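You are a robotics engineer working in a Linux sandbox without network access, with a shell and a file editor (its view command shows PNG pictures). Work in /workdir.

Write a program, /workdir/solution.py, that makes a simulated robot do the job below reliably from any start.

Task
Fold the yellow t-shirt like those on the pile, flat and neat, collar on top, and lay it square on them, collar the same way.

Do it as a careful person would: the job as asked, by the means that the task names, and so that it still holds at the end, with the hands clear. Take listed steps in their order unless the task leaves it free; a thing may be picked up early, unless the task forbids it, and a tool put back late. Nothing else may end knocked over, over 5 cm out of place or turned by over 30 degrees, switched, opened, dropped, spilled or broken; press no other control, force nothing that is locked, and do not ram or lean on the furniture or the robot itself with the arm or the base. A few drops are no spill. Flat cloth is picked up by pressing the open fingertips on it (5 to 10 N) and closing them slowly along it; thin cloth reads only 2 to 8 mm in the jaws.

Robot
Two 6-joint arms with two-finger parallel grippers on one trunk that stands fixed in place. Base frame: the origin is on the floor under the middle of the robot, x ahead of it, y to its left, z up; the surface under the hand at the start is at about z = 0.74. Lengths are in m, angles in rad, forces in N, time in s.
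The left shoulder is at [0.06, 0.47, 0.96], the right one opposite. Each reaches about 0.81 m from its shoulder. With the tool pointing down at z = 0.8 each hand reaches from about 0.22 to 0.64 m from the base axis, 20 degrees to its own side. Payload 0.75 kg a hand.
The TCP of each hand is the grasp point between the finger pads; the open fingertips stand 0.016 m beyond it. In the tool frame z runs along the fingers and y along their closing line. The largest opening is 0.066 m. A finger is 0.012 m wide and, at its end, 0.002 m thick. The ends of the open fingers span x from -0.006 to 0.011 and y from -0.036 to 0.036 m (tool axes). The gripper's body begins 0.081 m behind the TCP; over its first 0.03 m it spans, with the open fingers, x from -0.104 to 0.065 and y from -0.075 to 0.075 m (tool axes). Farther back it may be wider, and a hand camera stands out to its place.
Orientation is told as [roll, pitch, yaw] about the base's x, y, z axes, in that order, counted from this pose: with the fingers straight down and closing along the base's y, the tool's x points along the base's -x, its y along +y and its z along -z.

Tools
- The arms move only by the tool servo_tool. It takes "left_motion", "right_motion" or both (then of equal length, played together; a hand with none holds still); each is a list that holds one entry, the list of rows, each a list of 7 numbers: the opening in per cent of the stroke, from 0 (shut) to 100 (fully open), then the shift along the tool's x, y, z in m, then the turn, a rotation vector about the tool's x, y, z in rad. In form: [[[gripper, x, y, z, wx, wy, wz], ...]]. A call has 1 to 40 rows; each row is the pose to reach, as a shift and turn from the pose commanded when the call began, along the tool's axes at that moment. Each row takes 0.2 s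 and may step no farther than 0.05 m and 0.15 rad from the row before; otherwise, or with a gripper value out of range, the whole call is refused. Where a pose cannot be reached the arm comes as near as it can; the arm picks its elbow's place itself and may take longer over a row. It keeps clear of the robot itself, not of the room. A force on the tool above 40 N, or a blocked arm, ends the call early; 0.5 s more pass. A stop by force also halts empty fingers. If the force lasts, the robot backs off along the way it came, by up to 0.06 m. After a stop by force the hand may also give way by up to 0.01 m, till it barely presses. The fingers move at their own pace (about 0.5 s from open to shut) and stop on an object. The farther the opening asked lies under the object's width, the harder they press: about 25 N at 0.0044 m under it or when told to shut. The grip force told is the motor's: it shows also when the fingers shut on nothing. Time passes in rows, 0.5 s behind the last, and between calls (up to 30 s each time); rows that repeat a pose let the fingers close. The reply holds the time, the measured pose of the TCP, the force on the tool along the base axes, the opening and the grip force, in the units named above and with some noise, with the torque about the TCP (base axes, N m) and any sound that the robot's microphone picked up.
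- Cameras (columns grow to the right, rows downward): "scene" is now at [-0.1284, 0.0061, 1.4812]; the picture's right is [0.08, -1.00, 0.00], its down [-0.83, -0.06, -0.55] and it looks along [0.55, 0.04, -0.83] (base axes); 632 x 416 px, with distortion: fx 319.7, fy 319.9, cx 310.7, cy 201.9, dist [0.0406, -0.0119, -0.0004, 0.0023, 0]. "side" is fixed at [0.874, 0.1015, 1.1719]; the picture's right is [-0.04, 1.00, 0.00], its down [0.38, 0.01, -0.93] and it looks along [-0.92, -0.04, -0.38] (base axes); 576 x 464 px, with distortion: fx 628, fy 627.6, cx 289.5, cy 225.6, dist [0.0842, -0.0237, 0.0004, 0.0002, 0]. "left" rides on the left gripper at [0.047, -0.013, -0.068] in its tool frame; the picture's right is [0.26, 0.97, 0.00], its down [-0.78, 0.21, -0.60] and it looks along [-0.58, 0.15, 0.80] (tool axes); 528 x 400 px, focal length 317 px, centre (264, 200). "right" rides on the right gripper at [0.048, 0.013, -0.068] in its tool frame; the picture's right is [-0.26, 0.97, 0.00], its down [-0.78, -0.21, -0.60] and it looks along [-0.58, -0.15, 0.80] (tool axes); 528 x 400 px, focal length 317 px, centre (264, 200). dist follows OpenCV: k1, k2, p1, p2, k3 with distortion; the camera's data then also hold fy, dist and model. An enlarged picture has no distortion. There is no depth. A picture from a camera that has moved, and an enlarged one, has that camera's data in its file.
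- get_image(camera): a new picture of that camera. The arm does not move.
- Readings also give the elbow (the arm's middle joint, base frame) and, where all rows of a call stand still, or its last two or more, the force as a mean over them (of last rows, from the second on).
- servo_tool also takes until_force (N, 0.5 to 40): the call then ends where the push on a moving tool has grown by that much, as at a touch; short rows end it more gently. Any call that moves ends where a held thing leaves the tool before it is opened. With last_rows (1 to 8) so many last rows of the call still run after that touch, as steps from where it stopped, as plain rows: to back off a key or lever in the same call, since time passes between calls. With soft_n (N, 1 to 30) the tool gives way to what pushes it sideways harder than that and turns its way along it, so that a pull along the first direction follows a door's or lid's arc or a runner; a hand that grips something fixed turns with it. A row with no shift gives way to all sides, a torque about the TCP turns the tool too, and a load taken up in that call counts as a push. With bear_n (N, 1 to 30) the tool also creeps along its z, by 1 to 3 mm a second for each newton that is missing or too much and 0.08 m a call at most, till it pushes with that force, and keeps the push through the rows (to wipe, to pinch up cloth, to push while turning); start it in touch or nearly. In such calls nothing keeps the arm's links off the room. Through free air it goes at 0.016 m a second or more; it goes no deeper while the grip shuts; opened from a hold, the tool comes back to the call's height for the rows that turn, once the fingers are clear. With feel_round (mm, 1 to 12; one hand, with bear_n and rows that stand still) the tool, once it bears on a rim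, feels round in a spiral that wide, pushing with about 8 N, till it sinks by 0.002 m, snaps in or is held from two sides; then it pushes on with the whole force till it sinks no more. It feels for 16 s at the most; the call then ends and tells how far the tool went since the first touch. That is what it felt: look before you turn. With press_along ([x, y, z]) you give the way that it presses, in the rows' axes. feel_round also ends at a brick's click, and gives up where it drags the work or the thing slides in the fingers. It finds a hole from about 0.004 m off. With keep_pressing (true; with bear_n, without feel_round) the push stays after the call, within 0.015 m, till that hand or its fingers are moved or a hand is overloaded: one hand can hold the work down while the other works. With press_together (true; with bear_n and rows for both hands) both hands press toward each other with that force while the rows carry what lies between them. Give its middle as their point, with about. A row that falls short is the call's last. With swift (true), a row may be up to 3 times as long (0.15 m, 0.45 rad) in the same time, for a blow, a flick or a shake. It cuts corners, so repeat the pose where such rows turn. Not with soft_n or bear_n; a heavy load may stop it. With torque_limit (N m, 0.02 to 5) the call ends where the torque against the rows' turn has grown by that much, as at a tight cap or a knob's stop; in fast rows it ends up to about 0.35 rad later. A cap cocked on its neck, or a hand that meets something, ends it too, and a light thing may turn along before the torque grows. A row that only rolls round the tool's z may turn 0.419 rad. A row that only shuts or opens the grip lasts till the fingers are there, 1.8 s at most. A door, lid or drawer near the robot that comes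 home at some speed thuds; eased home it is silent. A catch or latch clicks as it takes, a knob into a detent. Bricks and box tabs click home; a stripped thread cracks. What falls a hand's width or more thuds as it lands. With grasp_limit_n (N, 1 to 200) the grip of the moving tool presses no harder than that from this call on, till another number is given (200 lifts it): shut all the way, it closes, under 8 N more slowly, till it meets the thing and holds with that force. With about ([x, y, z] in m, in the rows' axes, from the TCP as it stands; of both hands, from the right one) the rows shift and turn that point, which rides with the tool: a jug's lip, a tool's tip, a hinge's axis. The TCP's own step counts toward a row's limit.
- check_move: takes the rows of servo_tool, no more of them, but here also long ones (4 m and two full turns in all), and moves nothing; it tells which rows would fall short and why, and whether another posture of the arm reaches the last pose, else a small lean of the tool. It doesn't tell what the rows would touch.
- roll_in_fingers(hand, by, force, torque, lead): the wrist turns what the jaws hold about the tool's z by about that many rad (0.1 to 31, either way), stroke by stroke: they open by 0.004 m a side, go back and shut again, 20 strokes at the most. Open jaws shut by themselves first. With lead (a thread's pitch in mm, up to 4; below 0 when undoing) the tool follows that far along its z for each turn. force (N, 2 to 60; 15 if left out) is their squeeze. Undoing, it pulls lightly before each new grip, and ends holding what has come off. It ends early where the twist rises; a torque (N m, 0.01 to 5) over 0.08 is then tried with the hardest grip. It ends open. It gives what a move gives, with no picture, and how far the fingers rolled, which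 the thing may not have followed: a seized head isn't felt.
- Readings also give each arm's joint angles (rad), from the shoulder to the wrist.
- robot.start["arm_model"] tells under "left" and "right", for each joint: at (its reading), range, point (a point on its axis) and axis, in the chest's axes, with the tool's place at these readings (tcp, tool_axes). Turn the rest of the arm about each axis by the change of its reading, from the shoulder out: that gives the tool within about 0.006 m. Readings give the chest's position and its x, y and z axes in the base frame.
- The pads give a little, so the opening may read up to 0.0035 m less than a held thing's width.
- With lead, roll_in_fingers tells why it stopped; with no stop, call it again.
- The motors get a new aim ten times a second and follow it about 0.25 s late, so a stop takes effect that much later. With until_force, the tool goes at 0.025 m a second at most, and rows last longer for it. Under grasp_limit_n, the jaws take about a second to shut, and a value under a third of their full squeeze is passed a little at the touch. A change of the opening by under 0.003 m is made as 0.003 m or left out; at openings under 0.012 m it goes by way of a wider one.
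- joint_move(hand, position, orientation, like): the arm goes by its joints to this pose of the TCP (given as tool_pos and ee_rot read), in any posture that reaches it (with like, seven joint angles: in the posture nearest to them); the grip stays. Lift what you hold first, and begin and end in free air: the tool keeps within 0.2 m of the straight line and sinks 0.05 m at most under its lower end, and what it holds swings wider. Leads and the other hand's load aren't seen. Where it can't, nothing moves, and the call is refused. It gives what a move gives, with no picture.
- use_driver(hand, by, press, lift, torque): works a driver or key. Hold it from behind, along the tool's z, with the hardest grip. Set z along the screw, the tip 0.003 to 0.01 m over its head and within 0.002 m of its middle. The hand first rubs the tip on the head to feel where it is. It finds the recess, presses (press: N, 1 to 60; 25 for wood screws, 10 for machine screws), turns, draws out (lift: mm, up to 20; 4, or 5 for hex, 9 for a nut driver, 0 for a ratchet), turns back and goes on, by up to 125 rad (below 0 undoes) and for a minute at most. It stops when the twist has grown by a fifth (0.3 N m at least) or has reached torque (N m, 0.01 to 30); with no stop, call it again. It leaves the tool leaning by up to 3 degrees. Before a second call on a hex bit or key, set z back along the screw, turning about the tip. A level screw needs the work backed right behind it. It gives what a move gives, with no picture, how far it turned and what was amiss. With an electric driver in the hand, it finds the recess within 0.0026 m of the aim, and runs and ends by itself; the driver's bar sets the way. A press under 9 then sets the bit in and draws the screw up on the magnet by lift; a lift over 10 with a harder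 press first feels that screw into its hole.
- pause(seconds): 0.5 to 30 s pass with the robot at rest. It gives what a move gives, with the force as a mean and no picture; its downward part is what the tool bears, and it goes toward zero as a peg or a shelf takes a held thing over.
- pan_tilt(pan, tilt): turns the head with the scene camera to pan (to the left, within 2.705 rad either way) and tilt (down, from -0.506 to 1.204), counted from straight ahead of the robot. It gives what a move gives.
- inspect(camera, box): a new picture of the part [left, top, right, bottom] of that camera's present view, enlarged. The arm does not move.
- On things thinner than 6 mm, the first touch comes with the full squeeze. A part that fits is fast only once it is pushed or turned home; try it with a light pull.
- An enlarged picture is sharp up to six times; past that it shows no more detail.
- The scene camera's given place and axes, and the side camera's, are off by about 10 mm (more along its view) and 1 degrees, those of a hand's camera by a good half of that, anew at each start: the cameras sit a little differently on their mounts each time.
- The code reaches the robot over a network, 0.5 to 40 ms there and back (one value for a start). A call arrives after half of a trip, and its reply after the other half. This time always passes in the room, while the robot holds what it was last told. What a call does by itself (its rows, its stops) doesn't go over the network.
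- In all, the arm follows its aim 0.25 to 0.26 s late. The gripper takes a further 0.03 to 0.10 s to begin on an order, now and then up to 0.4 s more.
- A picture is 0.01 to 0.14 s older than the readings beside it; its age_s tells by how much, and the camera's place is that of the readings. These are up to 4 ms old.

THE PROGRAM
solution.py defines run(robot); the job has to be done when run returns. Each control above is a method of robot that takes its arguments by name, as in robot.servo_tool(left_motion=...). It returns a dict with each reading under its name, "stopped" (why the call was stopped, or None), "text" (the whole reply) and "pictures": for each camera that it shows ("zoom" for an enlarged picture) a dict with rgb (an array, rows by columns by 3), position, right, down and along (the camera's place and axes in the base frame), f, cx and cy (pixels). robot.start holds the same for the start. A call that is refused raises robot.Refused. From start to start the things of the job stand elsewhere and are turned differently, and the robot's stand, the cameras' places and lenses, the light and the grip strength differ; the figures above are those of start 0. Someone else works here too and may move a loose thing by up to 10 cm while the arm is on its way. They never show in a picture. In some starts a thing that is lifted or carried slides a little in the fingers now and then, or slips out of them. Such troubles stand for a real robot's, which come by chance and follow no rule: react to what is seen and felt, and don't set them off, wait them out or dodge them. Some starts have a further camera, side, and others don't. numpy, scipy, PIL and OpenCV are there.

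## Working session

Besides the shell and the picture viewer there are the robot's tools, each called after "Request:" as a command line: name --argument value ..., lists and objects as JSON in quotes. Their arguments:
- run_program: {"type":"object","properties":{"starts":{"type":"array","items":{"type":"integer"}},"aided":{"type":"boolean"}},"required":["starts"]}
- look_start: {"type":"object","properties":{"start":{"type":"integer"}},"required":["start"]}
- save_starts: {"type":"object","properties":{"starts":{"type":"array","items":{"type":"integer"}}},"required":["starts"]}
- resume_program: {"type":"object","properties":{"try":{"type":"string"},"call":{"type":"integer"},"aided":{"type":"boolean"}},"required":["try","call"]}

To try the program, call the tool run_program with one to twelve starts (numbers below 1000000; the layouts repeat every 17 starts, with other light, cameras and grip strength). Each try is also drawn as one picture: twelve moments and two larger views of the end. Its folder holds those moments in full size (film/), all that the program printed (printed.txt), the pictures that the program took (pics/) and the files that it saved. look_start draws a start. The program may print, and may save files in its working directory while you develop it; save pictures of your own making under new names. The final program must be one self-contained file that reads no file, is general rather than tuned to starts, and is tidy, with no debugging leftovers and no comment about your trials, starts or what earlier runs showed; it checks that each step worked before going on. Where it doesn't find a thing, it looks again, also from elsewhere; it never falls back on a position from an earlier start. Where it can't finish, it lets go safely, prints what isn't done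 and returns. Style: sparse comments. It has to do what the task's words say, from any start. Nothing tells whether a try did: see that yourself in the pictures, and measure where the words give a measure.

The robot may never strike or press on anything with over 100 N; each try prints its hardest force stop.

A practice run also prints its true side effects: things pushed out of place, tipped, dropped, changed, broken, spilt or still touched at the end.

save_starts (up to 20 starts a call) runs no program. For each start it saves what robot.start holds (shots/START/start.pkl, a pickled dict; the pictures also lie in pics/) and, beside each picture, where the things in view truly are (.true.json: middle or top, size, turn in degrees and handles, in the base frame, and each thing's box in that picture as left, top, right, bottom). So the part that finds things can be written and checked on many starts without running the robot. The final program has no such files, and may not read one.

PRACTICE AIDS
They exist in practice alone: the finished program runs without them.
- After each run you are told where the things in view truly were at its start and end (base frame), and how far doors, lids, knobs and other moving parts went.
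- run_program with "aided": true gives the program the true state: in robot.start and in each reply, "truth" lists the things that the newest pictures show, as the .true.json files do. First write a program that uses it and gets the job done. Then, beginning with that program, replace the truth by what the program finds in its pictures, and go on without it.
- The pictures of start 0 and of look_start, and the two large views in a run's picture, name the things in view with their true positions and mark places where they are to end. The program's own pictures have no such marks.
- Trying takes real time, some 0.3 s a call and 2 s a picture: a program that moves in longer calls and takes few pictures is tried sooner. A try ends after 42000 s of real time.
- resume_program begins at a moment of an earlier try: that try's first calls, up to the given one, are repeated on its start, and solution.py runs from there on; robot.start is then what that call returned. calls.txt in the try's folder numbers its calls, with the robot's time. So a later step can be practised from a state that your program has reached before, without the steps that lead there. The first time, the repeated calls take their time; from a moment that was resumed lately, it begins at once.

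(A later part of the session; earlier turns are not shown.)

```bash
cd /workdir/dev; cat job.py
```

```text
FOLDED = A(0.229, 0.189)


class Spreader(Hands):
    """From a heap to a shirt that lies flat and face down, its collar toward the robot."""

    def look(self, tag='', z=TABLE + 0.006):
        view = self.eyes.shirt(z)
        keep(self, view, tag)  #D
        return view

    def take_ends(self, view, ends, hover=0.04):
        self.pinch({h: (view.hold(h, xy, 0.016), heading(view.outward(xy))) for h, xy in ends.items()}, view.centre, hover=hover)

    def share(self, view, ends):
        """Gives each hand one of two points, or None where they are out of reach."""
        for left, right in (sorted(ends, key=lambda p: -p[1]), sorted(ends, key=lambda p: p[1])):
            hands = {'left': left, 'right': right}
            if left[1] > right[1] - 0.03 and np.linalg.norm(left - right) > 0.21 and \
                    all(np.linalg.norm(view.hold(h, xy) - xy) < 0.05 for h, xy in hands.items()):
                return hands

    def draw_out(self, view, point):
        """Hangs the shirt from one point and draws it out to the left; the hand keeps hold."""
        self.take_ends(view, {'left': point}, 0.07)
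        start, end = A(0.33, -0.12), A(0.46, min(0.42, self.eyes.left_edge - 0.1))
        R = tool(self.yaw['left'])
        self.carry([{'left': (lift(start + A(0.03, 0.08), 1.2), R), 'step': 0.08}, {'left': (lift(start, 1.31), R), 'step': 0.06},
                    {'left': (None,), 'rows': 2}] +
                   [{'left': (lift(xy, z), R), 'step': 0.07} for xy, z in trail(start, end, 1.3, TABLE + 0.03)], swift=True)

    def lay_out(self, drop):
        """Stretches the shirt between the hands and lays it down toward the robot."""
        outline = A([0.27, -0.28], [0.33, -0.26], [0.39, -0.21], [0.45, -0.18], [0.56, -0.17])
        y = next((y for y in np.arange(0.0, 0.1, 0.005) if self.pile.gap(outline + A(0, y)).min() > 0.015), 0.1)
        top = TABLE + drop + 0.03
        span = self.hold_up(A(0.53, y + 0.02), top, 0.56) + 0.005
        far, near = A(0.62, y), A(0.27, y)
        self.carry([self.pair(far, top - 0.03, span)] + [self.pair(xy, z, span) for xy, z in trail(far, near, top - 0.03, TABLE + 0.008)],
                   step=0.06, swift=True)
        self.ends = [self.tip(h) for h in HANDS]
        self.let_go()

    def front_faces_me(self):
        mid = (self.arms.pos('left') + self.arms.pos('right')) / 2
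        chest = mid + np.array([[0, y, z] for y in np.arange(-0.11, 0.11, 0.004) for z in np.arange(-0.36, -0.16, 0.004)])
        cam = self.eyes.whole()
        u, v = np.round(project(cam, chest)).astype(int).T
        warm, _, _, hue = (m[v, u] for m in colours(cam['rgb'].astype(np.float32)))
        share = np.mean(warm & (hue < np.percentile(hue[warm], 70) - 0.13)) if warm.any() else 0.0
        log('print share', share)  #D
        return share > 0.03

    def lane(self):
        """Start and end of the line along which the shirt is laid, slanted as far as keeps it off the pile."""
        for s in np.arange(0, 1.01, 0.05):
            near, far = A(0.205, 0.15 * s), A(0.655, 0.035 * s)
            if self.pile.gap(Frame(far - 0.405 * unit(far - near), heading(near - far))(RIM * (1, 0.9))).min() > 0.012:
                break
        return near, far

    def lay_by_hem(self, view, corners, may_turn=True):
        """Hangs the shirt by its hem corners and lays it face down, hem away, still held; turns it round first if need be."""
        along = heading(corners['left'] - corners['right'])
        holds = {}
        for h, xy in corners.items():
            yaw = pinch_yaw(h, view.hold(h, xy), along)
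            holds[h] = view.hold(h, xy, 0.012, yaw, 0.015), yaw
        self.pinch(holds, view.centre, opening=0.03)
        near, far = self.lane()
        top = TABLE + 0.44
        span = self.hold_up(A(0.45, near[1] / 2 + 0.02), top, 0.3) + 0.004
        if may_turn and self.front_faces_me():
            start, end = A(0.45, 0.2), A(0.39, -0.02)
            legs = [self.pair(start, top, span, 0.5)]
            legs += [self.pair(xy, z, span - 0.01, t) for (xy, z), t in zip(trail(start, end, top - 0.12, TABLE + 0.015), (1.0, 1.45, 1.7, 1.75))]
            self.carry(legs, step=0.06, swift=True)
            spots = {'left': self.tip('right'), 'right': self.tip('left')}
            self.let_go()
            view = self.look('turned')
            out = unit(spots['left'] - spots['right'])
            corners = {h: view.nearest(spots[h] + 0.04 * SIDE[h] * out + 0.03 * spin(-np.pi / 2) @ out) for h in HANDS}
            return self.lay_by_hem(view, corners, False)
        slant = heading(far - near)
        self.carry([self.pair(near, top, span, slant), {**self.pair(near, top - 0.012, span, slant), 'rows': 2}] +
                   [self.pair(xy, z, span, slant) for xy, z in trail(near, far, top - 0.012, TABLE + 0.008)], step=0.055, swift=True)
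        self.yaw = {h: self.yaw[h] + slant for h in HANDS}
        st(self.arms, 'laid')  #D

    def hem_corners(self, view):
        match = Match(view, BOTTOM)
        log('hem score', round(match.score, 2))  #D
        if match.score > 0.86:
            return self.share(view, [view.nearest(match.frame(HEM * (1, s) + A(-0.02, 0.02 * s))) for s in (1, -1)])

    def sleeve_ends(self, view):
        match, s = max(((Match(view, TOP & (RIM[:, 1] * s > 0.05)), s) for s in (1, -1)), key=lambda m: m[0].score)
        log('sleeve score', round(match.score, 2))  #D
        if match.score > 0.84:
            local = match.frame.local(view.edge)
            other = view.edge[np.argmax(local @ A(0.5, -s) - 2 * np.maximum(-0.2 - local[:, 0], 0))]
            return self.share(view, [view.nearest(match.frame(CUFF_TOP * (1, s) + A(0, 0.02 * s))), other])

    def free_corner(self, view):
        """The corner that hung lowest between the last two holds, and how low."""
        depth = (view.edge - self.ends[0]) @ spin(np.pi / 2) @ unit(self.ends[1] - self.ends[0])
        return view.edge[abs(depth).argmax()], abs(depth).max()

    def next_corners(self, view):
        corner, depth = self.free_corner(view)
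        ends = [view.nearest(p + 0.04 * unit(p - q)) for p, q in (self.ends, self.ends[::-1])]
        ends.sort(key=lambda p: abs(np.linalg.norm(p - corner) - 0.3))
        if depth > 0.16:
            return self.share(view, [corner, ends[0]]) or self.share(view, [corner, ends[1]])

    def loose_tip(self, view, done):
        tips = [t for t in view.tips() if np.linalg.norm(view.hold('left', t[1]) - t[1]) < 0.04] or [(0, view.centre, A(0, 0))]
        if done[-1:] in (['ends'], ['pair']):
            corner = self.free_corner(view)[0]
            return min(tips, key=lambda t: np.linalg.norm(t[1] - corner))[1]
        if done[-1:] == ['drawn']:
            tips = sorted(tips, key=lambda t: -np.linalg.norm(t[1] - A(0.46, 0.42)))
            return tips[min(len(tips) - 1, int(done[-2:] == ['drawn'] * 2 and len(done) % 2 == 0))][1]
        return max(tips, key=lambda t: t[0] - 0.06 * t[2] @ outward('left', t[1]))[1]

    def lies_flat(self, view):
        match = Match(view, RIM[:, 0] > -0.35)
        collar = match.fit[YOKE].mean()
        log('flat score', round(match.score, 2), 'yoke', round(collar, 2), match.frame.origin.round(3), round(np.degrees(match.frame.angle)))  #D
        if match.score > 0.5 and collar > 0.7 and abs(match.frame.angle) > 2.7 and view.print.sum() < 100:
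            return match.frame

    def spread(self):
        """Gives the flat shirt's frame; the hands still hold its hem corners."""
        done = []
        for _ in range(24):
            view = self.look('state')
            log(done)  #D
            if time.time() - T0 > 4000: break  #D
            hem = done[-3:] != ['hem'] * 3 and self.hem_corners(view)
            pair = done[-2:] != ['pair'] * 2 and (self.sleeve_ends(view) or done[-1:] == ['ends'] and self.next_corners(view))
            try:
                if hem:
                    self.lay_by_hem(view, hem)
                    frame = self.lies_flat(self.look('laid'))
                    if frame:
                        return frame
                    self.let_go(50)
                    done.append('hem')
                elif pair:
                    self.take_ends(view, pair)
                    self.lay_out(0.42)
                    done.append('pair')
                else:
                    self.draw_out(view, self.loose_tip(view, done))
                    view = self.look('drawn')
                    end = view.farthest(self.tip('left'))
                    length = np.linalg.norm(end - self.tip('left'))
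                    log('length', length)  #D
                    if length > 0.385 and np.linalg.norm(view.hold('right', end) - end) < 0.04:
                        self.take_ends(view, {'right': end})
                        self.lay_out(0.33)
                        done.append('ends')
                    else:
                        self.let_go()
                        done.append('drawn')
            except Setback as why:
                log('setback', why)  #D
                self.put_down()
        raise Setback('the shirt would not lie flat')

    def put_down(self):
        a = self.arms
        holding = [h for h in self.held if not self.empty(h) and a.cmd[h][0][2] > 0.87]
        if holding:
            a.go({h: self.place(h, A(0.38, 0.1 + 0.17 * SIDE[h]), TABLE + 0.06, tool()) for h in holding}, step=0.07, swift=True)
        self.let_go()


def reach_out(view, frame, h, lo, hi):
    """How far the cloth reaches toward the hand's side between two stations along the shirt."""
    u, v = frame.local(view.edge).T
    return (-SIDE[h] * v)[(u > lo) & (u < hi)].max(initial=0)


class Job(Spreader):
    def __init__(self, robot):
        super().__init__(robot)
        self.calibrate()
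        self.pile = self.eyes.pile(0.775)
        log('pile', self.pile.frame.origin, np.degrees(self.pile.frame.angle), self.pile.size)  #D

    def profile(self, view, frame):  #D
        for h in HANDS: log('   profile', h, [int(1000 * reach_out(view, frame, h, k - 0.025, k + 0.025)) for k in np.arange(-0.025, -0.42, -0.05)])  #D

    def arch(self, h, goal, height, drift=A(0, 0)):
        start = self.tip(h)
        self.carry([{h: self.place(h, start + t * (goal - start) + t ** 0.7 * drift, TABLE + 0.02 + up * height)}
                    for t, up in ((0.2, 0.75), (0.5, 1.0), (0.8, 0.7), (1.0, 0.2))], step=0.035)

    def turn_in_hem(self, frame):
        for h in HANDS:
            goal = frame(A(frame.local(self.tip(h))[0] + 0.003, -SIDE[h] * V('hem')))
            self.arch(h, goal, V('arch'))
            self.set_down({h: (goal, TABLE + 0.012, None)})
            self.let_go(40, None, (h,))

    def fold_flap(self, view, frame, h):
        """Takes the sleeve on the hand's side and folds that side in, drawing the side seam taut."""
        s, half = -SIDE[h], V('half')
        want = frame(A(V('u'), s * reach_out(view, frame, h, V('u') - 0.01, V('u') + 0.01)))
        yaw = pinch_yaw(h, view.hold(h, want), frame.angle)
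        xy = view.hold(h, want, 0.01, yaw, 0.015)
        self.pinch({h: (xy, yaw)}, frame(A(V('u'), 0)), opening=0.03, rise=0.01)
        u, v = frame.local(self.tip(h)) * (1, s)
        to = 2 * half - v + 0.04
        self.arch(h, frame(A(u, s * to)), 0.25 * (v - to) + 0.016, V('shift') * way(frame.angle))
        edge = reach_out(self.look('flap'), frame, h, -0.085, -0.04)
        log('   flap from', round(u, 3), round(v, 3), 'at', frame.local(self.tip(h)).round(3), 'edge', round(edge, 3))  #D
        to = s * frame.local(self.tip(h))[1] - np.clip(2 * (edge + 0.003 - half), -0.008, 0.05)
        self.set_down({h: (frame(A(u + V('shift'), s * to)), TABLE + 0.018, None)})
        self.let_go(45, {h: frame(A(0, -0.01 * s)) - frame.origin})

    def fold_sides(self, frame):
        self.turn_in_hem(frame)
        view = self.look('sides')
        neck = Match(view, SHOULDERS, frame).frame.origin
        frame = Frame(neck, heading(neck - frame(A(-0.4, 0))))
        log('refit', frame.origin.round(3), round(np.degrees(frame.angle), 1))  #D
        self.profile(view, frame)  #D
        for h in HANDS:
            self.fold_flap(view, frame, h)
            view = self.look('sides')
            self.profile(view, frame)  #D
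        return view, frame

    def fold_half(self, view, frame):
        """Takes the strip by its shoulders and lays them on the hem."""
        u, v = frame.local(view.edge).T
        back, yaw = -way(frame.angle), wrap(frame.angle + np.pi)
        collar = u[abs(v) < 0.075].max()
        station = min(collar - V('station'), frame.local(A(0.275, frame.origin[1]))[0])
        inward = {h: way(yaw - SIDE[h] * np.pi / 2) for h in HANDS}
        edges = {h: frame(A(station, -SIDE[h] * reach_out(view, frame, h, station - 0.01, station + 0.01))) for h in HANDS}
        self.nip({h: (edges[h], inward[h], TABLE) for h in HANDS}, 0.042, 0.65, 0.014)
        mid, width = (edges['left'] + edges['right']) / 2, np.linalg.norm(edges['left'] - edges['right'])

        def poses(xy, z, t, span):
            return {h: self.place(h, xy - span / 2 * inward[h], TABLE + z,
                                  edge_tool(h, yaw + 0.15 * SIDE[h] * t, 0.9 + 0.1 * t + 0.3 * np.sin(np.pi * t), 2.75 * SIDE[h] * t)) for h in HANDS}
        span = width + V('taut')
        self.carry([{**poses(mid + x * back, z, t, span - less), 'spin': 0.25}
                    for x, z, t, less in ((0.025, 0.07, 0.1, 0.02), (0.07, 0.13, 0.25, 0.008), (0.13, 0.175, 0.42, 0))], step=0.04, swift=True)
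        shot(self, 'raised')  #D
        u, v = frame.local(self.look('raised').edge).T
        end = np.median(u[(abs(v) < 0.05) & (u < u.min() + 0.04)])
        rim = v[u < end + 0.05]
        goal = frame(A(end - V('over') + collar - station, (rim.min() + rim.max()) / 4))
        log('hem end', round(end, 3), frame(A(end, 0)).round(3), 'goal', goal.round(3), 'from', mid.round(3), 'collar', round(collar, 3), 'station', round(station, 3), 'width', round(width, 3))  #D
        order = V('paths')
        for k, name in enumerate(order + 'GNG'):
            step, path = LANDINGS[name]
            self.carry([{**poses(mid + x * (goal - mid), z, t, span - less), 'spin': 0.25 if step < 0.05 else 0.42} for x, z, t, less in path] +
                       [{**poses(goal + 0.003 * back, 0.026, 1.0, span), 'step': 0.025}], step=step, swift=True)
            view = self.look('landed' + name, TABLE + 0.02)
            bulge = [self.bulge(view, Frame(goal, frame.angle), h) for h in HANDS]
            log('landing', name, np.round(bulge, 3), 'got', round(np.linalg.norm(self.tip('left') - self.tip('right')), 3), 'off', frame.local((self.tip('left') + self.tip('right')) / 2).round(3) - frame.local(goal).round(3), [self.arms.r[h + '_width'] for h in HANDS])  #D
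            if k >= len(order) - 1 and max(bulge) < 0.012 or k == len(order) + 2:
                break
            self.carry([{**poses(mid + x * (goal - mid), z, t, span), 'spin': 0.3} for x, z, t in ((0.88, 0.07, 0.85), (0.62, 0.14, 0.62), (0.36, 0.172, 0.42))] +
                       [{'rows': 2}], step=0.05, swift=True)
        shot(self, 'landed')  #D
        self.unclasp(0.036)

    def bulge(self, view, frame, h):
        """How far anything stands out of the side of the folded shirt, whose hold is at the frame's origin."""
        u = np.arange(0.01, 0.16, 0.01)
        reach = np.array([reach_out(view, frame, h, k - 0.005, k + 0.005) for k in u])
        return (reach - np.interp(u, u[[0, -1]], reach[[0, -1]])).max()

    def pat(self, frame, size):
        for h in HANDS:
            xy = frame(A(0.022 - size[0] / 2, SIDE[h] * (size[1] / 2 - 0.035)))
            self.touch_down({h: pinch_pose(h, xy - self.eyes.offset(h), frame.angle, TABLE + 0.008)[:2]}, 0.04, 8, 0.06)
            self.park(60)

    def bundle(self, about, z):
        view = self.look('bundle', z)
        frame, size = rectangle(view.mask & hull(biggest(opened(view.yellow, 2))), about)
        log('bundle', frame.origin.round(3), round(np.degrees(frame.angle)), size.round(3), 'on pile', self.pile.frame.local(frame.origin).round(3), round(np.degrees(wrap(frame.angle - self.pile.frame.angle))))  #D
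        shot(self, 'bundle')  #D
        return view, frame, size

    def tow(self, view, frame, size, goal):
        """Takes the folded shirt by its right edge and draws it to the frame goal."""
        frame, goal = (Frame(f(A(-0.006, 0)), f.angle) for f in (frame, goal))
        stations = np.linspace(0.034 - size[0] / 2, size[0] / 2 - 0.06, 16)
        station = min(stations, key=lambda u: tow_path(frame, A(u, 0.02 - size[1] / 2), goal)[0])
        edge = A(station, -reach_out(view, frame, 'left', station - 0.008, station + 0.008))
        self.nip({'right': (frame(edge), way(frame.angle + np.pi / 2), TABLE)}, *NIPS[V('nip')])
        hold = edge + A(0, 0.015 - V('back') / 5)
        cost, frames = tow_path(frame, hold, goal)
        log('tow', hold.round(3), 'cost', round(cost, 2), 'to', round(np.degrees(frames[-1].angle)), 'want', round(np.degrees(goal.angle)), 'tip', frame.local(self.tip('right')).round(3))  #D
        yaw = self.yaw['right'] - frame.angle

        def pose(f, z, back=0.0):
            return f(hold + A(0, back)), z, tool(yaw + f.angle, V('tilt') * way(f.angle + np.pi / 2))
        legs = []
        for f in frames[2::2]:
            gone, left = np.linalg.norm(f(hold) - frame(hold)), np.linalg.norm(f(hold) - goal(hold))
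            top = PILE_TOP + 0.036 + V('height') * np.clip(left / 0.06 - 0.3, 0, 1)
            legs.append({'right': self.place('right', *pose(f, min(top, TABLE + 0.035 + 0.8 * gone)))})
        for part in legs[:5], legs[5:9]:  #D
            self.carry(list(part), step=0.03)  #D
            st(self.arms, 'towing', ('right',))  #D
            shot(self, 'towing')  #D
        self.look('short', PILE_TOP + 0.016)  #D
        log('   tip', self.tip('right').round(4), 'frame', frames[-3].origin.round(4), round(frames[-3].angle, 3))  #D
        self.carry(legs[9:], step=0.02)
        self.set_down({'right': pose(frames[-1], PILE_TOP + 0.028, V('back'))})
        self.look('there', PILE_TOP + 0.016)  #D
        log('   tip', self.tip('right').round(4), 'frame', frames[-1].origin.round(4), round(frames[-1].angle, 3))  #D
        self.unclasp()

    def stack(self, about):
        pile = self.pile = self.eyes.pile(0.775)
        view, frame, size = self.bundle(about, TABLE + 0.017)
        if V('pat'):  #D
            self.pat(frame, size)  #D
            view, frame, size = self.bundle(about, TABLE + 0.017)  #D
        self.tow(view, frame, size, pile.frame)
        self.bundle(pile.frame.angle, PILE_TOP + 0.016)  #D


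PILE_TOP = 0.782
NIPS = (0.056, 0.65, 0.024), (0.052, 0.82, 0.024)
LANDINGS = {
    'H': (0.035, ((0.55, 0.175, 0.62, 0), (0.75, 0.14, 0.78, 0), (0.9, 0.1, 0.9, 0), (0.98, 0.06, 1.0, 0))),
    'G': (0.035, ((0.5, 0.172, 0.52, 0), (0.65, 0.13, 0.62, 0), (0.8, 0.085, 0.76, 0), (0.92, 0.052, 0.9, 0))),
    'L': (0.035, ((0.42, 0.155, 0.5, 0), (0.54, 0.105, 0.62, 0), (0.68, 0.07, 0.78, 0), (0.86, 0.052, 0.95, 0))),
    'N': (0.035, ((0.5, 0.172, 0.52, 0.04), (0.65, 0.13, 0.62, 0.06), (0.8, 0.085, 0.76, 0.05), (0.92, 0.055, 0.9, 0.012))),
    'M': (0.035, ((0.55, 0.172, 0.6, 0.04), (0.75, 0.135, 0.76, 0.07), (0.9, 0.09, 0.9, 0.05), (0.98, 0.055, 1.0, 0.008))),
    'F': (0.09, ((0.55, 0.165, 0.6, 0), (0.8, 0.095, 0.78, 0), (0.96, 0.045, 0.96, 0)))}
PLAN = {  #D
    #    hem  arch   u     shift  half  station taut over nip tilt height back press pat paths
    1: (0.04, 0.045, -0.135, 0.02, 0.09, 0.048, -0.006, 0.036, 0, 0.9, 0.01, 0.0, 8, 0, 'GHLMFN'),
    2: (0.04, 0.07, -0.15, 0.02, 0.09, 0.048, -0.012, 0.036, 1, 1.05, 0.01, 0.015, 8, 1, 'HLNFMG'),
    5: (0.035, 0.07, -0.135, 0.01, 0.092, 0.042, -0.006, 0.036, 1, 0.9, 0.0, 0.015, 7, 0, 'LNHFMG'),
    6: (0.045, 0.07, -0.135, 0.025, 0.092, 0.048, -0.012, 0.045, 0, 1.05, 0.025, 0.0, 9, 1, 'NMGHFL'),
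    7: (0.035, 0.045, -0.15, 0.015, 0.088, 0.055, 0.0, 0.036, 1, 1.05, 0.01, 0.015, 8, 0, 'MFLGHN'),
    8: (0.045, 0.06, -0.15, 0.025, 0.09, 0.048, -0.006, 0.036, 0, 0.9, 0.025, 0.015, 7, 0, 'FGNLHM'),
    9: (0.04, 0.045, -0.12, 0.015, 0.092, 0.048, -0.012, 0.036, 1, 0.9, 0.01, 0.0, 9, 1, 'GMHNLF'),
    11: (0.03, 0.07, -0.15, 0.02, 0.09, 0.042, 0.0, 0.045, 0, 1.05, 0.0, 0.015, 8, 0, 'LFMHNG'),
    12: (0.045, 0.045, -0.15, 0.03, 0.092, 0.048, -0.006, 0.036, 1, 1.05, 0.025, 0.0, 7, 0, 'NHFGML'),
    13: (0.05, 0.045, -0.135, 0.02, 0.088, 0.055, -0.012, 0.036, 0, 0.9, 0.01, 0.015, 9, 0, 'MGLFHN'),
    14: (0.04, 0.06, -0.135, 0.01, 0.09, 0.048, -0.006, 0.036, 0, 0.9, 0.01, 0.015, 8, 0, 'FNHMLG'),
    15: (0.03, 0.06, -0.135, 0.015, 0.094, 0.048, 0.0, 0.045, 1, 0.9, 0.04, 0.015, 8, 1, 'HMFNGL')}
def V(name): return PLAN.get(VARIANT, PLAN[1])['hem arch u shift half station taut over nip tilt height back press pat paths'.split().index(name)]  #D


def run(robot):
    global VARIANT
    VARIANT = layout(robot)
    job = Job(robot)
    try:
        view, frame = job.fold_sides(job.spread())
        job.fold_half(view, frame)
        job.stack(wrap(frame.angle + np.pi))
    except Setback as why:
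        log('FAILED', why)  #D
        job.put_down()
        job.look('failed')
```

```bash
cd /workdir/dev; cat big.py land.py jp.py mk.sh; ls /workdir/runs | tail -14; ls /workdir/runs/014_start47 | head -80; nproc; free -g
```

```text
"""big.py RUN regex cols w starts...: crops around the cloth."""
from util import *
import re
exec(open('/workdir/dev/see.py').read())
def tile(f,w,span=0.54):
    if f.endswith('.jpg'):
        im=cv2.imread(f); m=opened(colours(im[:,:,::-1].astype(np.float32))[1],2); m=biggest(m); q=np.argwhere(m)
        c=(q.min(0)+q.max(0))//2 if len(q) else (200,300); r=int(max(75,np.ptp(q,axis=0).max()*0.7)) if len(q) else 200
        im=cv2.getRectSubPix(im,(2*r,2*r),(float(c[1]),float(c[0])))
    else:
        im=cv2.imread(f); J=json.load(open(f[:-8]+'.json')); T=J['truth']
        m=biggest(opened(colours(im[:,:,::-1].astype(np.float32))[1],2)); q=np.argwhere(m); c=(q.min(0)+q.max(0))//2; r=int(max(80,np.ptp(q,axis=0).max()*0.56))
        for gx in np.arange(0.2,0.9,0.05):
            for gy in np.arange(-0.7,0.7,0.05): im[tuple(np.round(to_px((gx,gy))).astype(int)[::-1])]=255
        if T:
            for p,k in zip(T['own_corners']+[T['neck']],[(255,0,0),(255,0,0),(0,0,255),(0,0,255),(255,0,255)]): cv2.circle(im,tuple(np.round(to_px(p[:2])).astype(int)),1,k,-1)
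        for p in J['marks']: cv2.drawMarker(im,tuple(to_px(p[:2]).astype(int)),(255,255,255),1,6,1)
        im=cv2.getRectSubPix(im,(2*r,2*r),(float(c[1]),float(c[0])))
    o=cv2.resize(im,(w,w),interpolation=cv2.INTER_CUBIC)
    cv2.putText(o,re.search(r'(\d+)_start(\d+)',f).expand(r'\1/\2 ')+os.path.basename(f).replace('_raw','')[1:-4],(2,14),0,.5,(255,255,255),1)
    return o
if __name__=='__main__':
    run,pat,cols,w=sys.argv[1],sys.argv[2],int(sys.argv[3]),int(sys.argv[4]); ims=[]
    for k in sys.argv[5:] or sorted({int(d.split('start')[1]) for d in glob.glob(f'/workdir/runs/{run}_start*')}):
        fs=sorted(glob.glob(f'/workdir/runs/{run}_start{k}/v*_raw.png')+glob.glob(f'/workdir/runs/{run}_start{k}/[vw]*.jpg'),key=lambda f:os.path.basename(f)[1:])
        ims+=[tile(f,w) for f in fs if re.search(pat,os.path.basename(f))]
    sheet(ims,cols,'/workdir/dev/s.png')
"""land.py RUN regex cols w starts: one row a start, the last strip and then the matching views."""
from util import *
import re,big
run,pat,cols,w=sys.argv[1],sys.argv[2],int(sys.argv[3]),int(sys.argv[4]); ims=[]
for k in sys.argv[5:]:
    d=f'/workdir/runs/{run}_start{k}'
    row=sorted(glob.glob(d+'/v*sides_raw.png'))[-1:]+[f for f in sorted(glob.glob(d+'/v*_raw.png')) if re.search(pat,os.path.basename(f))]
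    row=[big.tile(f,w) for f in row[:cols]]
    ims+=row+[np.zeros((w,w,3),np.uint8)]*(cols-len(row))
sheet(ims,cols,'/workdir/dev/s.png')
"""jp.py RUN regex cols w starts...: crops of the head camera's jpgs (yellow shirt and surroundings)."""
from util import *
import re
exec(open('/workdir/dev/see.py').read())
run,pat,cols,w=sys.argv[1],sys.argv[2],int(sys.argv[3]),int(sys.argv[4]); ims=[]
for k in sys.argv[5:]:
    for f in sorted(glob.glob(f'/workdir/runs/{run}_start{k}/[vwh]*.jpg'),key=lambda f:os.path.basename(f)[1:]):
        b=os.path.basename(f)
        if not re.search(pat,b): continue
        im=cv2.imread(f)
        if b[0]=='v':
            m=biggest(opened(colours(im[:,:,::-1].astype(np.float32))[1],2)); q=np.argwhere(m)
            c=(q.min(0)+q.max(0))//2; r=int(max(110,np.ptp(q,axis=0).max()*0.75))
            im=cv2.getRectSubPix(im,(2*r,int(1.5*r)),(float(c[1]+10),float(c[0])))
        o=cv2.resize(im,(w,w*3//4),interpolation=cv2.INTER_CUBIC)
        cv2.putText(o,f'{k} {b[:-4]}',(2,14),0,.5,(255,255,255),1); ims.append(o)
sheet(ims,cols,'/workdir/dev/s.png')
#!/bin/bash
# usage: mk.sh file...   (concatenated into solution.py)
cd /workdir/dev; cat "$@" > ../solution.py; python3 -m py_compile ../solution.py && echo built
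013_start31
013_start32
014_start35
014_start36
014_start39
014_start40
014_start41
014_start42
014_start43
014_start45
014_start46
014_start47
014_start48
014_start49
calls.txt
film
film.png
log.txt
pics
printed.txt
solution.py
v01_state.json
v01_state_raw.png
v02_drawn.json
v02_drawn_raw.png
v03_state.json
v03_state_raw.png
v04_laid.json
v04_laid_raw.png
v05_sides.json
v05_sides_raw.png
v06_flap.json
v06_flap_raw.png
v07_sides.json
v07_sides_raw.png
v08_flap.json
v08_flap_raw.png
v09_sides.json
v09_sides_raw.png
v10_raised.jpg
v11_raised.json
v11_raised_raw.png
v12_landedM.json
v12_landedM_raw.png
v13_landedG.json
v13_landedG_raw.png
v14_landedL.json
v14_landedL_raw.png
v15_landedF.json
v15_landedF_raw.png
v16_landedH.json
v16_landedH_raw.png
v17_landedN.json
v17_landedN_raw.png
v18_landed.jpg
v19_bundle.json
v19_bundle_raw.png
v20_bundle.jpg
v21_towing.jpg
v22_towing.jpg
v23_short.json
v23_short_raw.png
v24_there.json
v24_there_raw.png
v25_bundle.json
v25_bundle_raw.png
v26_bundle.jpg
w10_raised.jpg
w18_landed.jpg
w20_bundle.jpg
w21_towing.jpg
w22_towing.jpg
w26_bundle.jpg
2
               total        used        free      shared  buff/cache   available
Mem:               3           0           3           0           0           3
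Swap:              0           0           0
```

View /workdir/start0/pics/000_scene.png

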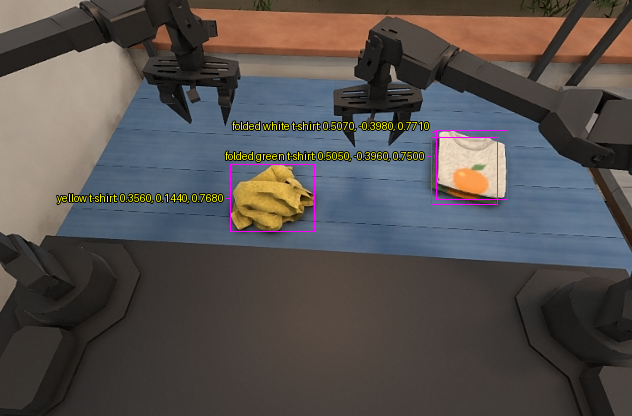

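View /workdir/runs/014_start47/film.png

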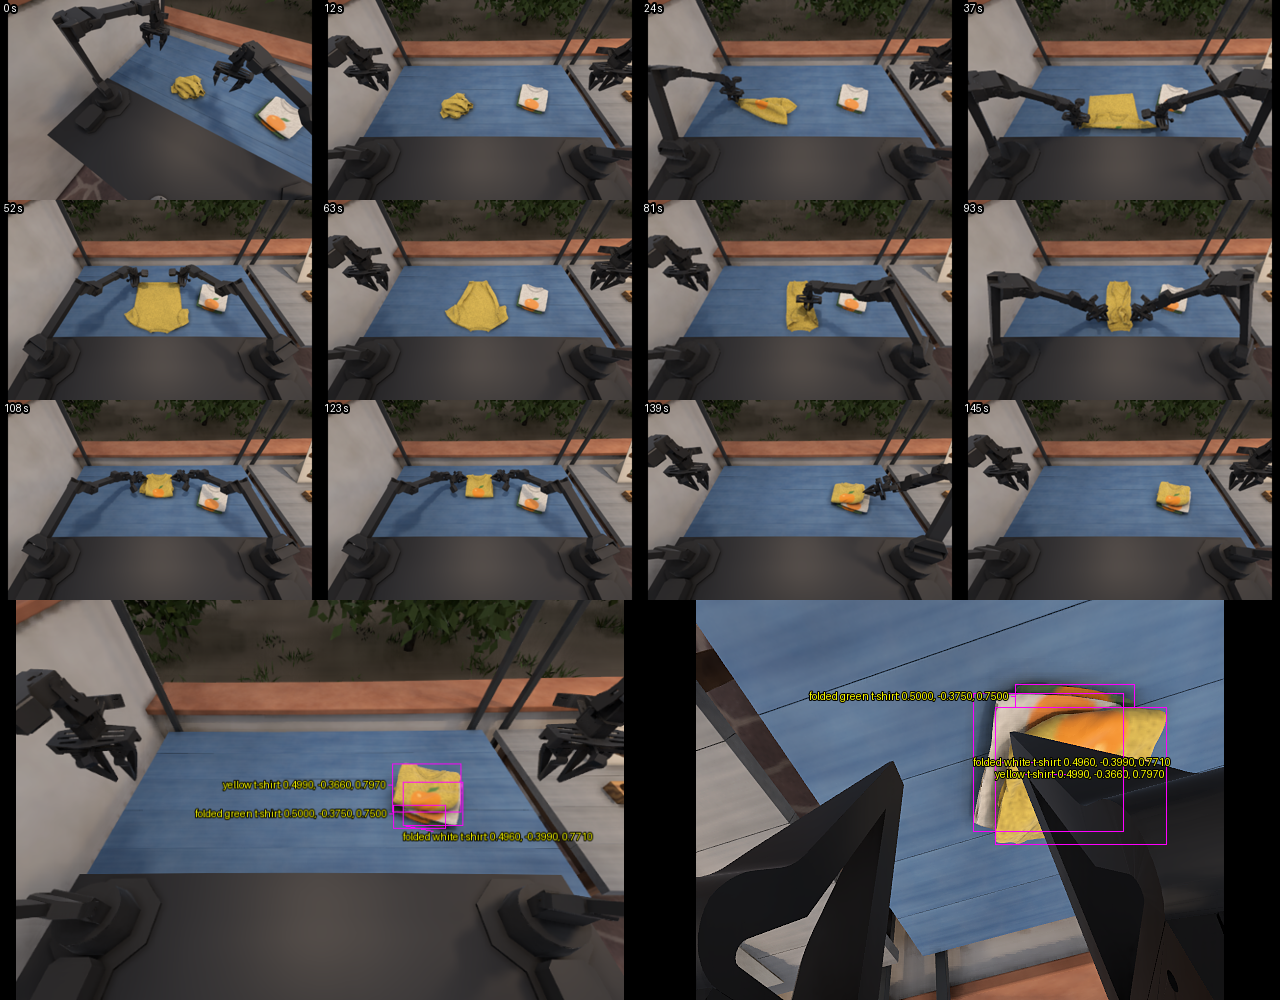

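```bash
cd /workdir/dev; python3 jp.py 014 '^[vw].*(raised|landed|bundle|towing)' 4 400 47; grep -v '^ *truth' /workdir/runs/014_start47/log.txt | tail -60 | cut -c1-220
```

```text
down t=77.5 real=1790  
     r [0.402, -0.162, 0.7577] err [1 7 9] rerr 0.02 F [-0.7, 0.5, 8.5] w 0.0292 0.1
shut t=79.4 real=1867  
     r [0.3998, -0.1676, 0.7704] err [-2  2 -7] rerr 0.01 F [4.6, 4.1, -4.4] w 0.0034 25.2
v08_flap area 0.0621
   flap from -0.134 0.165 at [-0.114  0.05 ] edge 0.116
   set down right off [ 3. -1.] z 0.7741
v09_sides area 0.0736
   profile left [85, 89, 91, 93, 93, 94, 94, 90]
   profile right [90, 88, 84, 80, 82, 85, 87, 85]
down t=88.9 real=2070  
     l [0.3026, 0.0837, 0.7656] err [2 2 3] rerr 0.01 F [-3.2, 6.1, 7.8] w 0.0428 0.3
     r [0.2996, -0.0922, 0.77] err [1 4 7] rerr 0.02 F [-1.3, -0.6, 2.2] w 0.0425 0.0
down t=89.6 real=2087  
     l [0.3028, 0.0833, 0.7656] err [2 2 3] rerr 0.01 F [-3.3, 4.6, 7.3] w 0.0428 0.0
     r [0.2992, -0.0928, 0.7629] err [0 3 6] rerr 0.02 F [-0.4, -1.8, 3.2] w 0.0425 0.1
down t=90.3 real=2089  
     l [0.3031, 0.0835, 0.7654] err [2 2 4] rerr 0.01 F [-4.9, 8.4, 9.9] w 0.0428 0.1
     r [0.3, -0.0923, 0.7621] err [ 1  4 11] rerr 0.03 F [-8.5, -14.0, 21.9] w 0.0422 0.1
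nipped t=93.2 real=2161  
     l [0.3047, 0.0676, 0.7803] err [ 4  3 -9] rerr 0.02 F [3.3, -4.1, -6.4] w 0.0041 4.9
     r [0.3011, -0.0796, 0.7775] err [ 2  0 -6] rerr 0.01 F [1.5, 2.3, -4.7] w 0.0031 24.7
v10_raised
v11_raised area 0.0412
hem end -0.41 [ 0.676 -0.004] goal [ 0.657 -0.008] from [ 0.301 -0.006] collar 0.02 station -0.035 width 0.176
v12_landedM area 0.0549
landing M [0.    0.002] got 0.157 off [-0.002 -0.001] [0.0041, 0.0031]
v13_landedG area 0.0532
landing G [0.001 0.003] got 0.158 off [ 0.    -0.001] [0.0041, 0.0031]
v14_landedL area 0.0547
landing L [0.062 0.017] got 0.159 off [ 0.    -0.002] [0.0041, 0.0031]
v15_landedF area 0.0535
landing F [0.039 0.015] got 0.159 off [ 0.002 -0.001] [0.0041, 0.0031]
v16_landedH area 0.0536
landing H [0.022 0.011] got 0.158 off [-0.002  0.   ] [0.0041, 0.0031]
v17_landedN area 0.0484
landing N [0.009 0.003] got 0.159 off [-0.001 -0.002] [0.0041, 0.0031]
v18_landed
v19_bundle area 0.0425
bundle [ 0.614 -0.005] 2 [0.227 0.205] on pile [-0.034  0.39 ] 23
v20_bundle
down t=131.7 real=3258  
     r [0.6061, -0.102, 0.7667] err [-3  6  3] rerr 0.02 F [-11.6, -6.4, 6.5] w 0.0561 0.0
nipped t=134.6 real=3357  
     r [0.607, -0.0858, 0.7793] err [ -1   1 -16] rerr 0.02 F [11.9, 4.8, -5.3] w 0.0041 25.4
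tow [ 0.    -0.091] cost 0.01 to -22 want -22 tip [-0.001 -0.071]
towing t=137.3 real=3444  
     r [0.539, -0.2886, 0.8268] err [ -3   5 -11] rerr 0.03 F [7.5, 0.5, -4.5] w 0.0041 25.0
v21_towing
towing t=139.4 real=3525  
     r [0.4753, -0.4304, 0.8236] err [ 0  7 -8] rerr 0.03 F [5.8, -1.2, -5.5] w 0.0041 24.8
v22_towing
v23_short area 0.0430
   tip [ 0.48   -0.4194] frame [ 0.5112 -0.341 ] -0.352
   set down right off [-1.  1.] z 0.8162
v24_there area 0.0430
   tip [ 0.4669 -0.4471] frame [ 0.4952 -0.3771] -0.378
v25_bundle area 0.0433
bundle [ 0.502 -0.373] -20 [0.215 0.205] on pile [-0.001  0.006] 2
v26_bundle
```

View /workdir/dev/s.png

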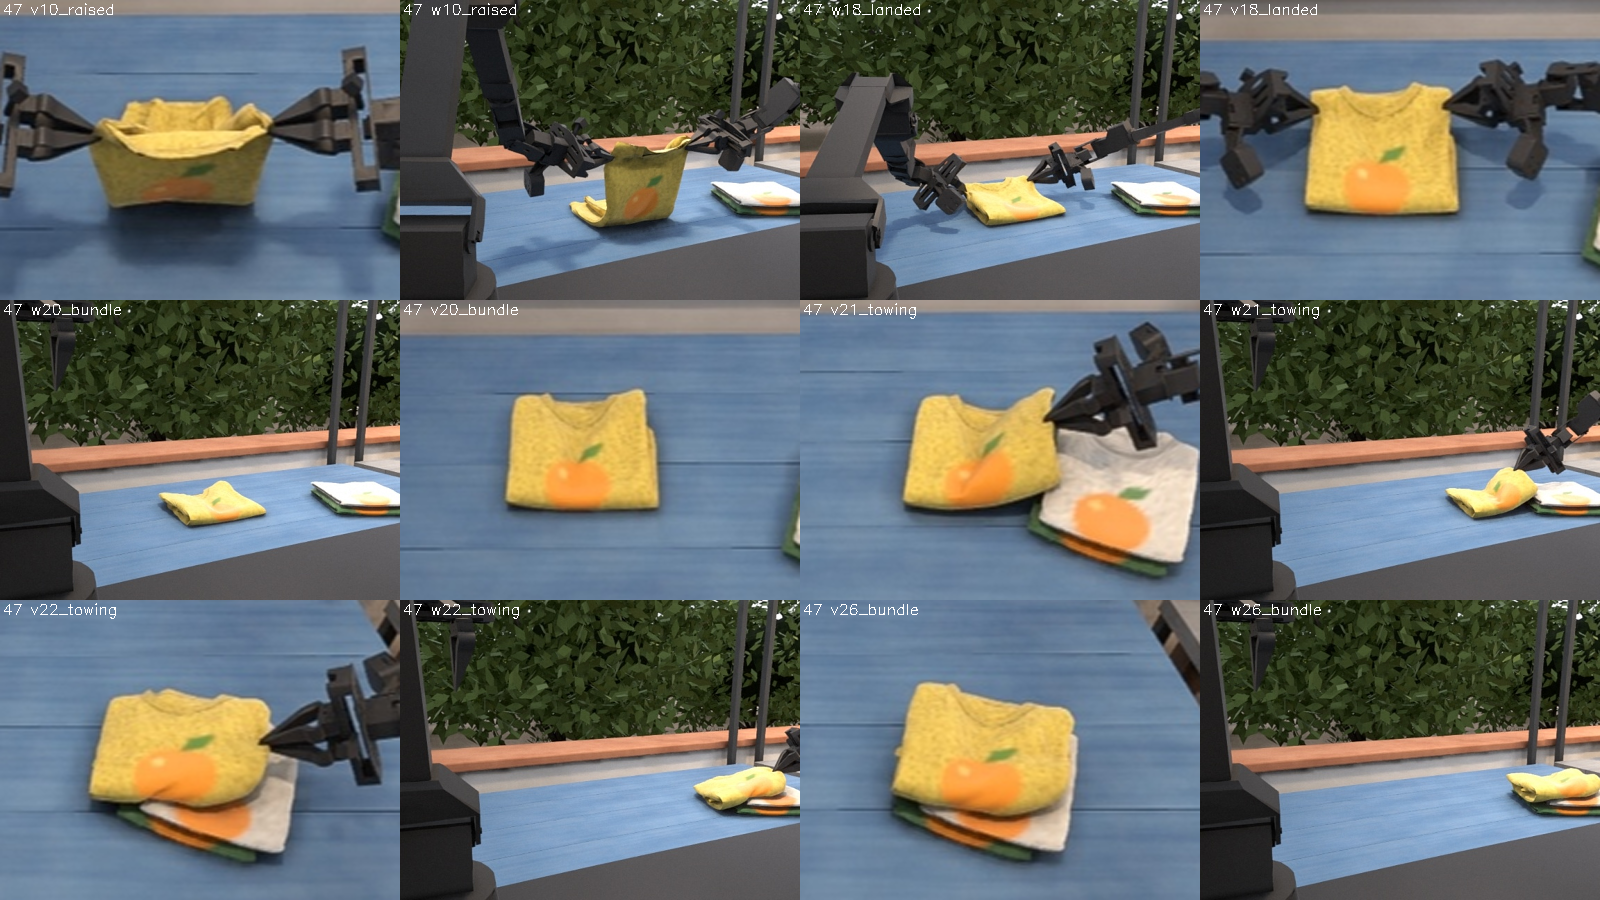

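```bash
cd /workdir/dev; ls; python3 big.py 014 '^v.*(bundle)_raw' 8 200; for k in 35 36 39 40 41 42 43 45 46 47 48 49; do echo "$k: $(grep -E '^pile' /workdir/runs/014_start$k/log.txt) $(grep -E '^bundle' /workdir/runs/014_start$k/log.txt | head -1)"; done
```

```text
act.py
act_007.py
act_011.py
act_012.py
act_013.py
act_old.py
big.py
cal_test.py
core.py
corners.py
dry.py
e1.py
fake.py
ik.py
job.py
job_007.py
job_011.py
job_012.py
job_013.py
jp.py
land.py
m0.png
m1.png
mk.sh
mont.py
mt.py
piles.py
pr.py
pt.py
refit.py
s.png
s1.png
see.py
seq.py
shape.py
sheet.py
sol_007.py
sol_011.py
sol_012.py
tm.py
tt.py
util.py
x.py
x_old.py
zp.py
35: pile [ 0.41240766 -0.45372035] 32.61296815799628 [0.22266715 0.18137044] bundle [ 0.611 -0.026] -4 [0.221 0.296] on pile [0.39  0.263] -35
36: pile [ 0.42996182 -0.35946862] 22.299727845641453 [0.22154917 0.18312367] bundle [0.602 0.031] -4 [0.223 0.234] on pile [0.302 0.301] -26
39: pile [ 0.39245284 -0.50405024] -14.942528837862078 [0.21977238 0.18580326] bundle [0.598 0.015] 1 [0.233 0.276] on pile [0.076 0.554] 15
40: pile [ 0.40022558 -0.38395543] -21.818022379431962 [0.22050371 0.18130239] bundle [0.603 0.038] 9 [0.233 0.299] on pile [0.003 0.466] 34
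41: pile [ 0.39205619 -0.46675043] -24.10985355995526 [0.21903514 0.18370579] bundle [ 0.604 -0.003] -3 [0.22 0.27] on pile [0.005 0.51 ] 21
42: pile [ 0.51097022 -0.36650818] 16.570149894333216 [0.22376925 0.18507041] bundle [0.61  0.001] -2 [0.22  0.206] on pile [0.187 0.331] -17
43: pile [ 0.38882148 -0.29511123] 24.018601231033937 [0.22183391 0.18366924] bundle [0.62  0.015] 0 [0.22 0.21] on pile [0.332 0.181] -25
45: pile [ 0.46644816 -0.39066773] -25.82872694534774 [0.22213751 0.18414465] bundle [0.607 0.027] 9 [0.232 0.29 ] on pile [-0.055  0.438] 35
46: pile [ 0.46001036 -0.35698806] -0.04562616446068554 [0.2200513  0.18608476] bundle [0.597 0.016] -3 [0.223 0.269] on pile [0.166 0.363] -7
47: pile [ 0.50104701 -0.37939729] -21.818022379431962 [0.21941751 0.18337431] bundle [ 0.614 -0.005] 2 [0.227 0.205] on pile [-0.034  0.39 ] 23
48: pile [ 0.40802283 -0.25801078] 33.75888374825793 [0.2214491 0.1825415] bundle [0.61  0.015] 0 [0.228 0.226] on pile [0.312 0.14 ] -30
49: pile [ 0.44867634 -0.36799547] -9.212950886553866 [0.22112644 0.18243384] bundle [0.597 0.028] -1 [0.232 0.285] on pile [0.079 0.415] 9
```

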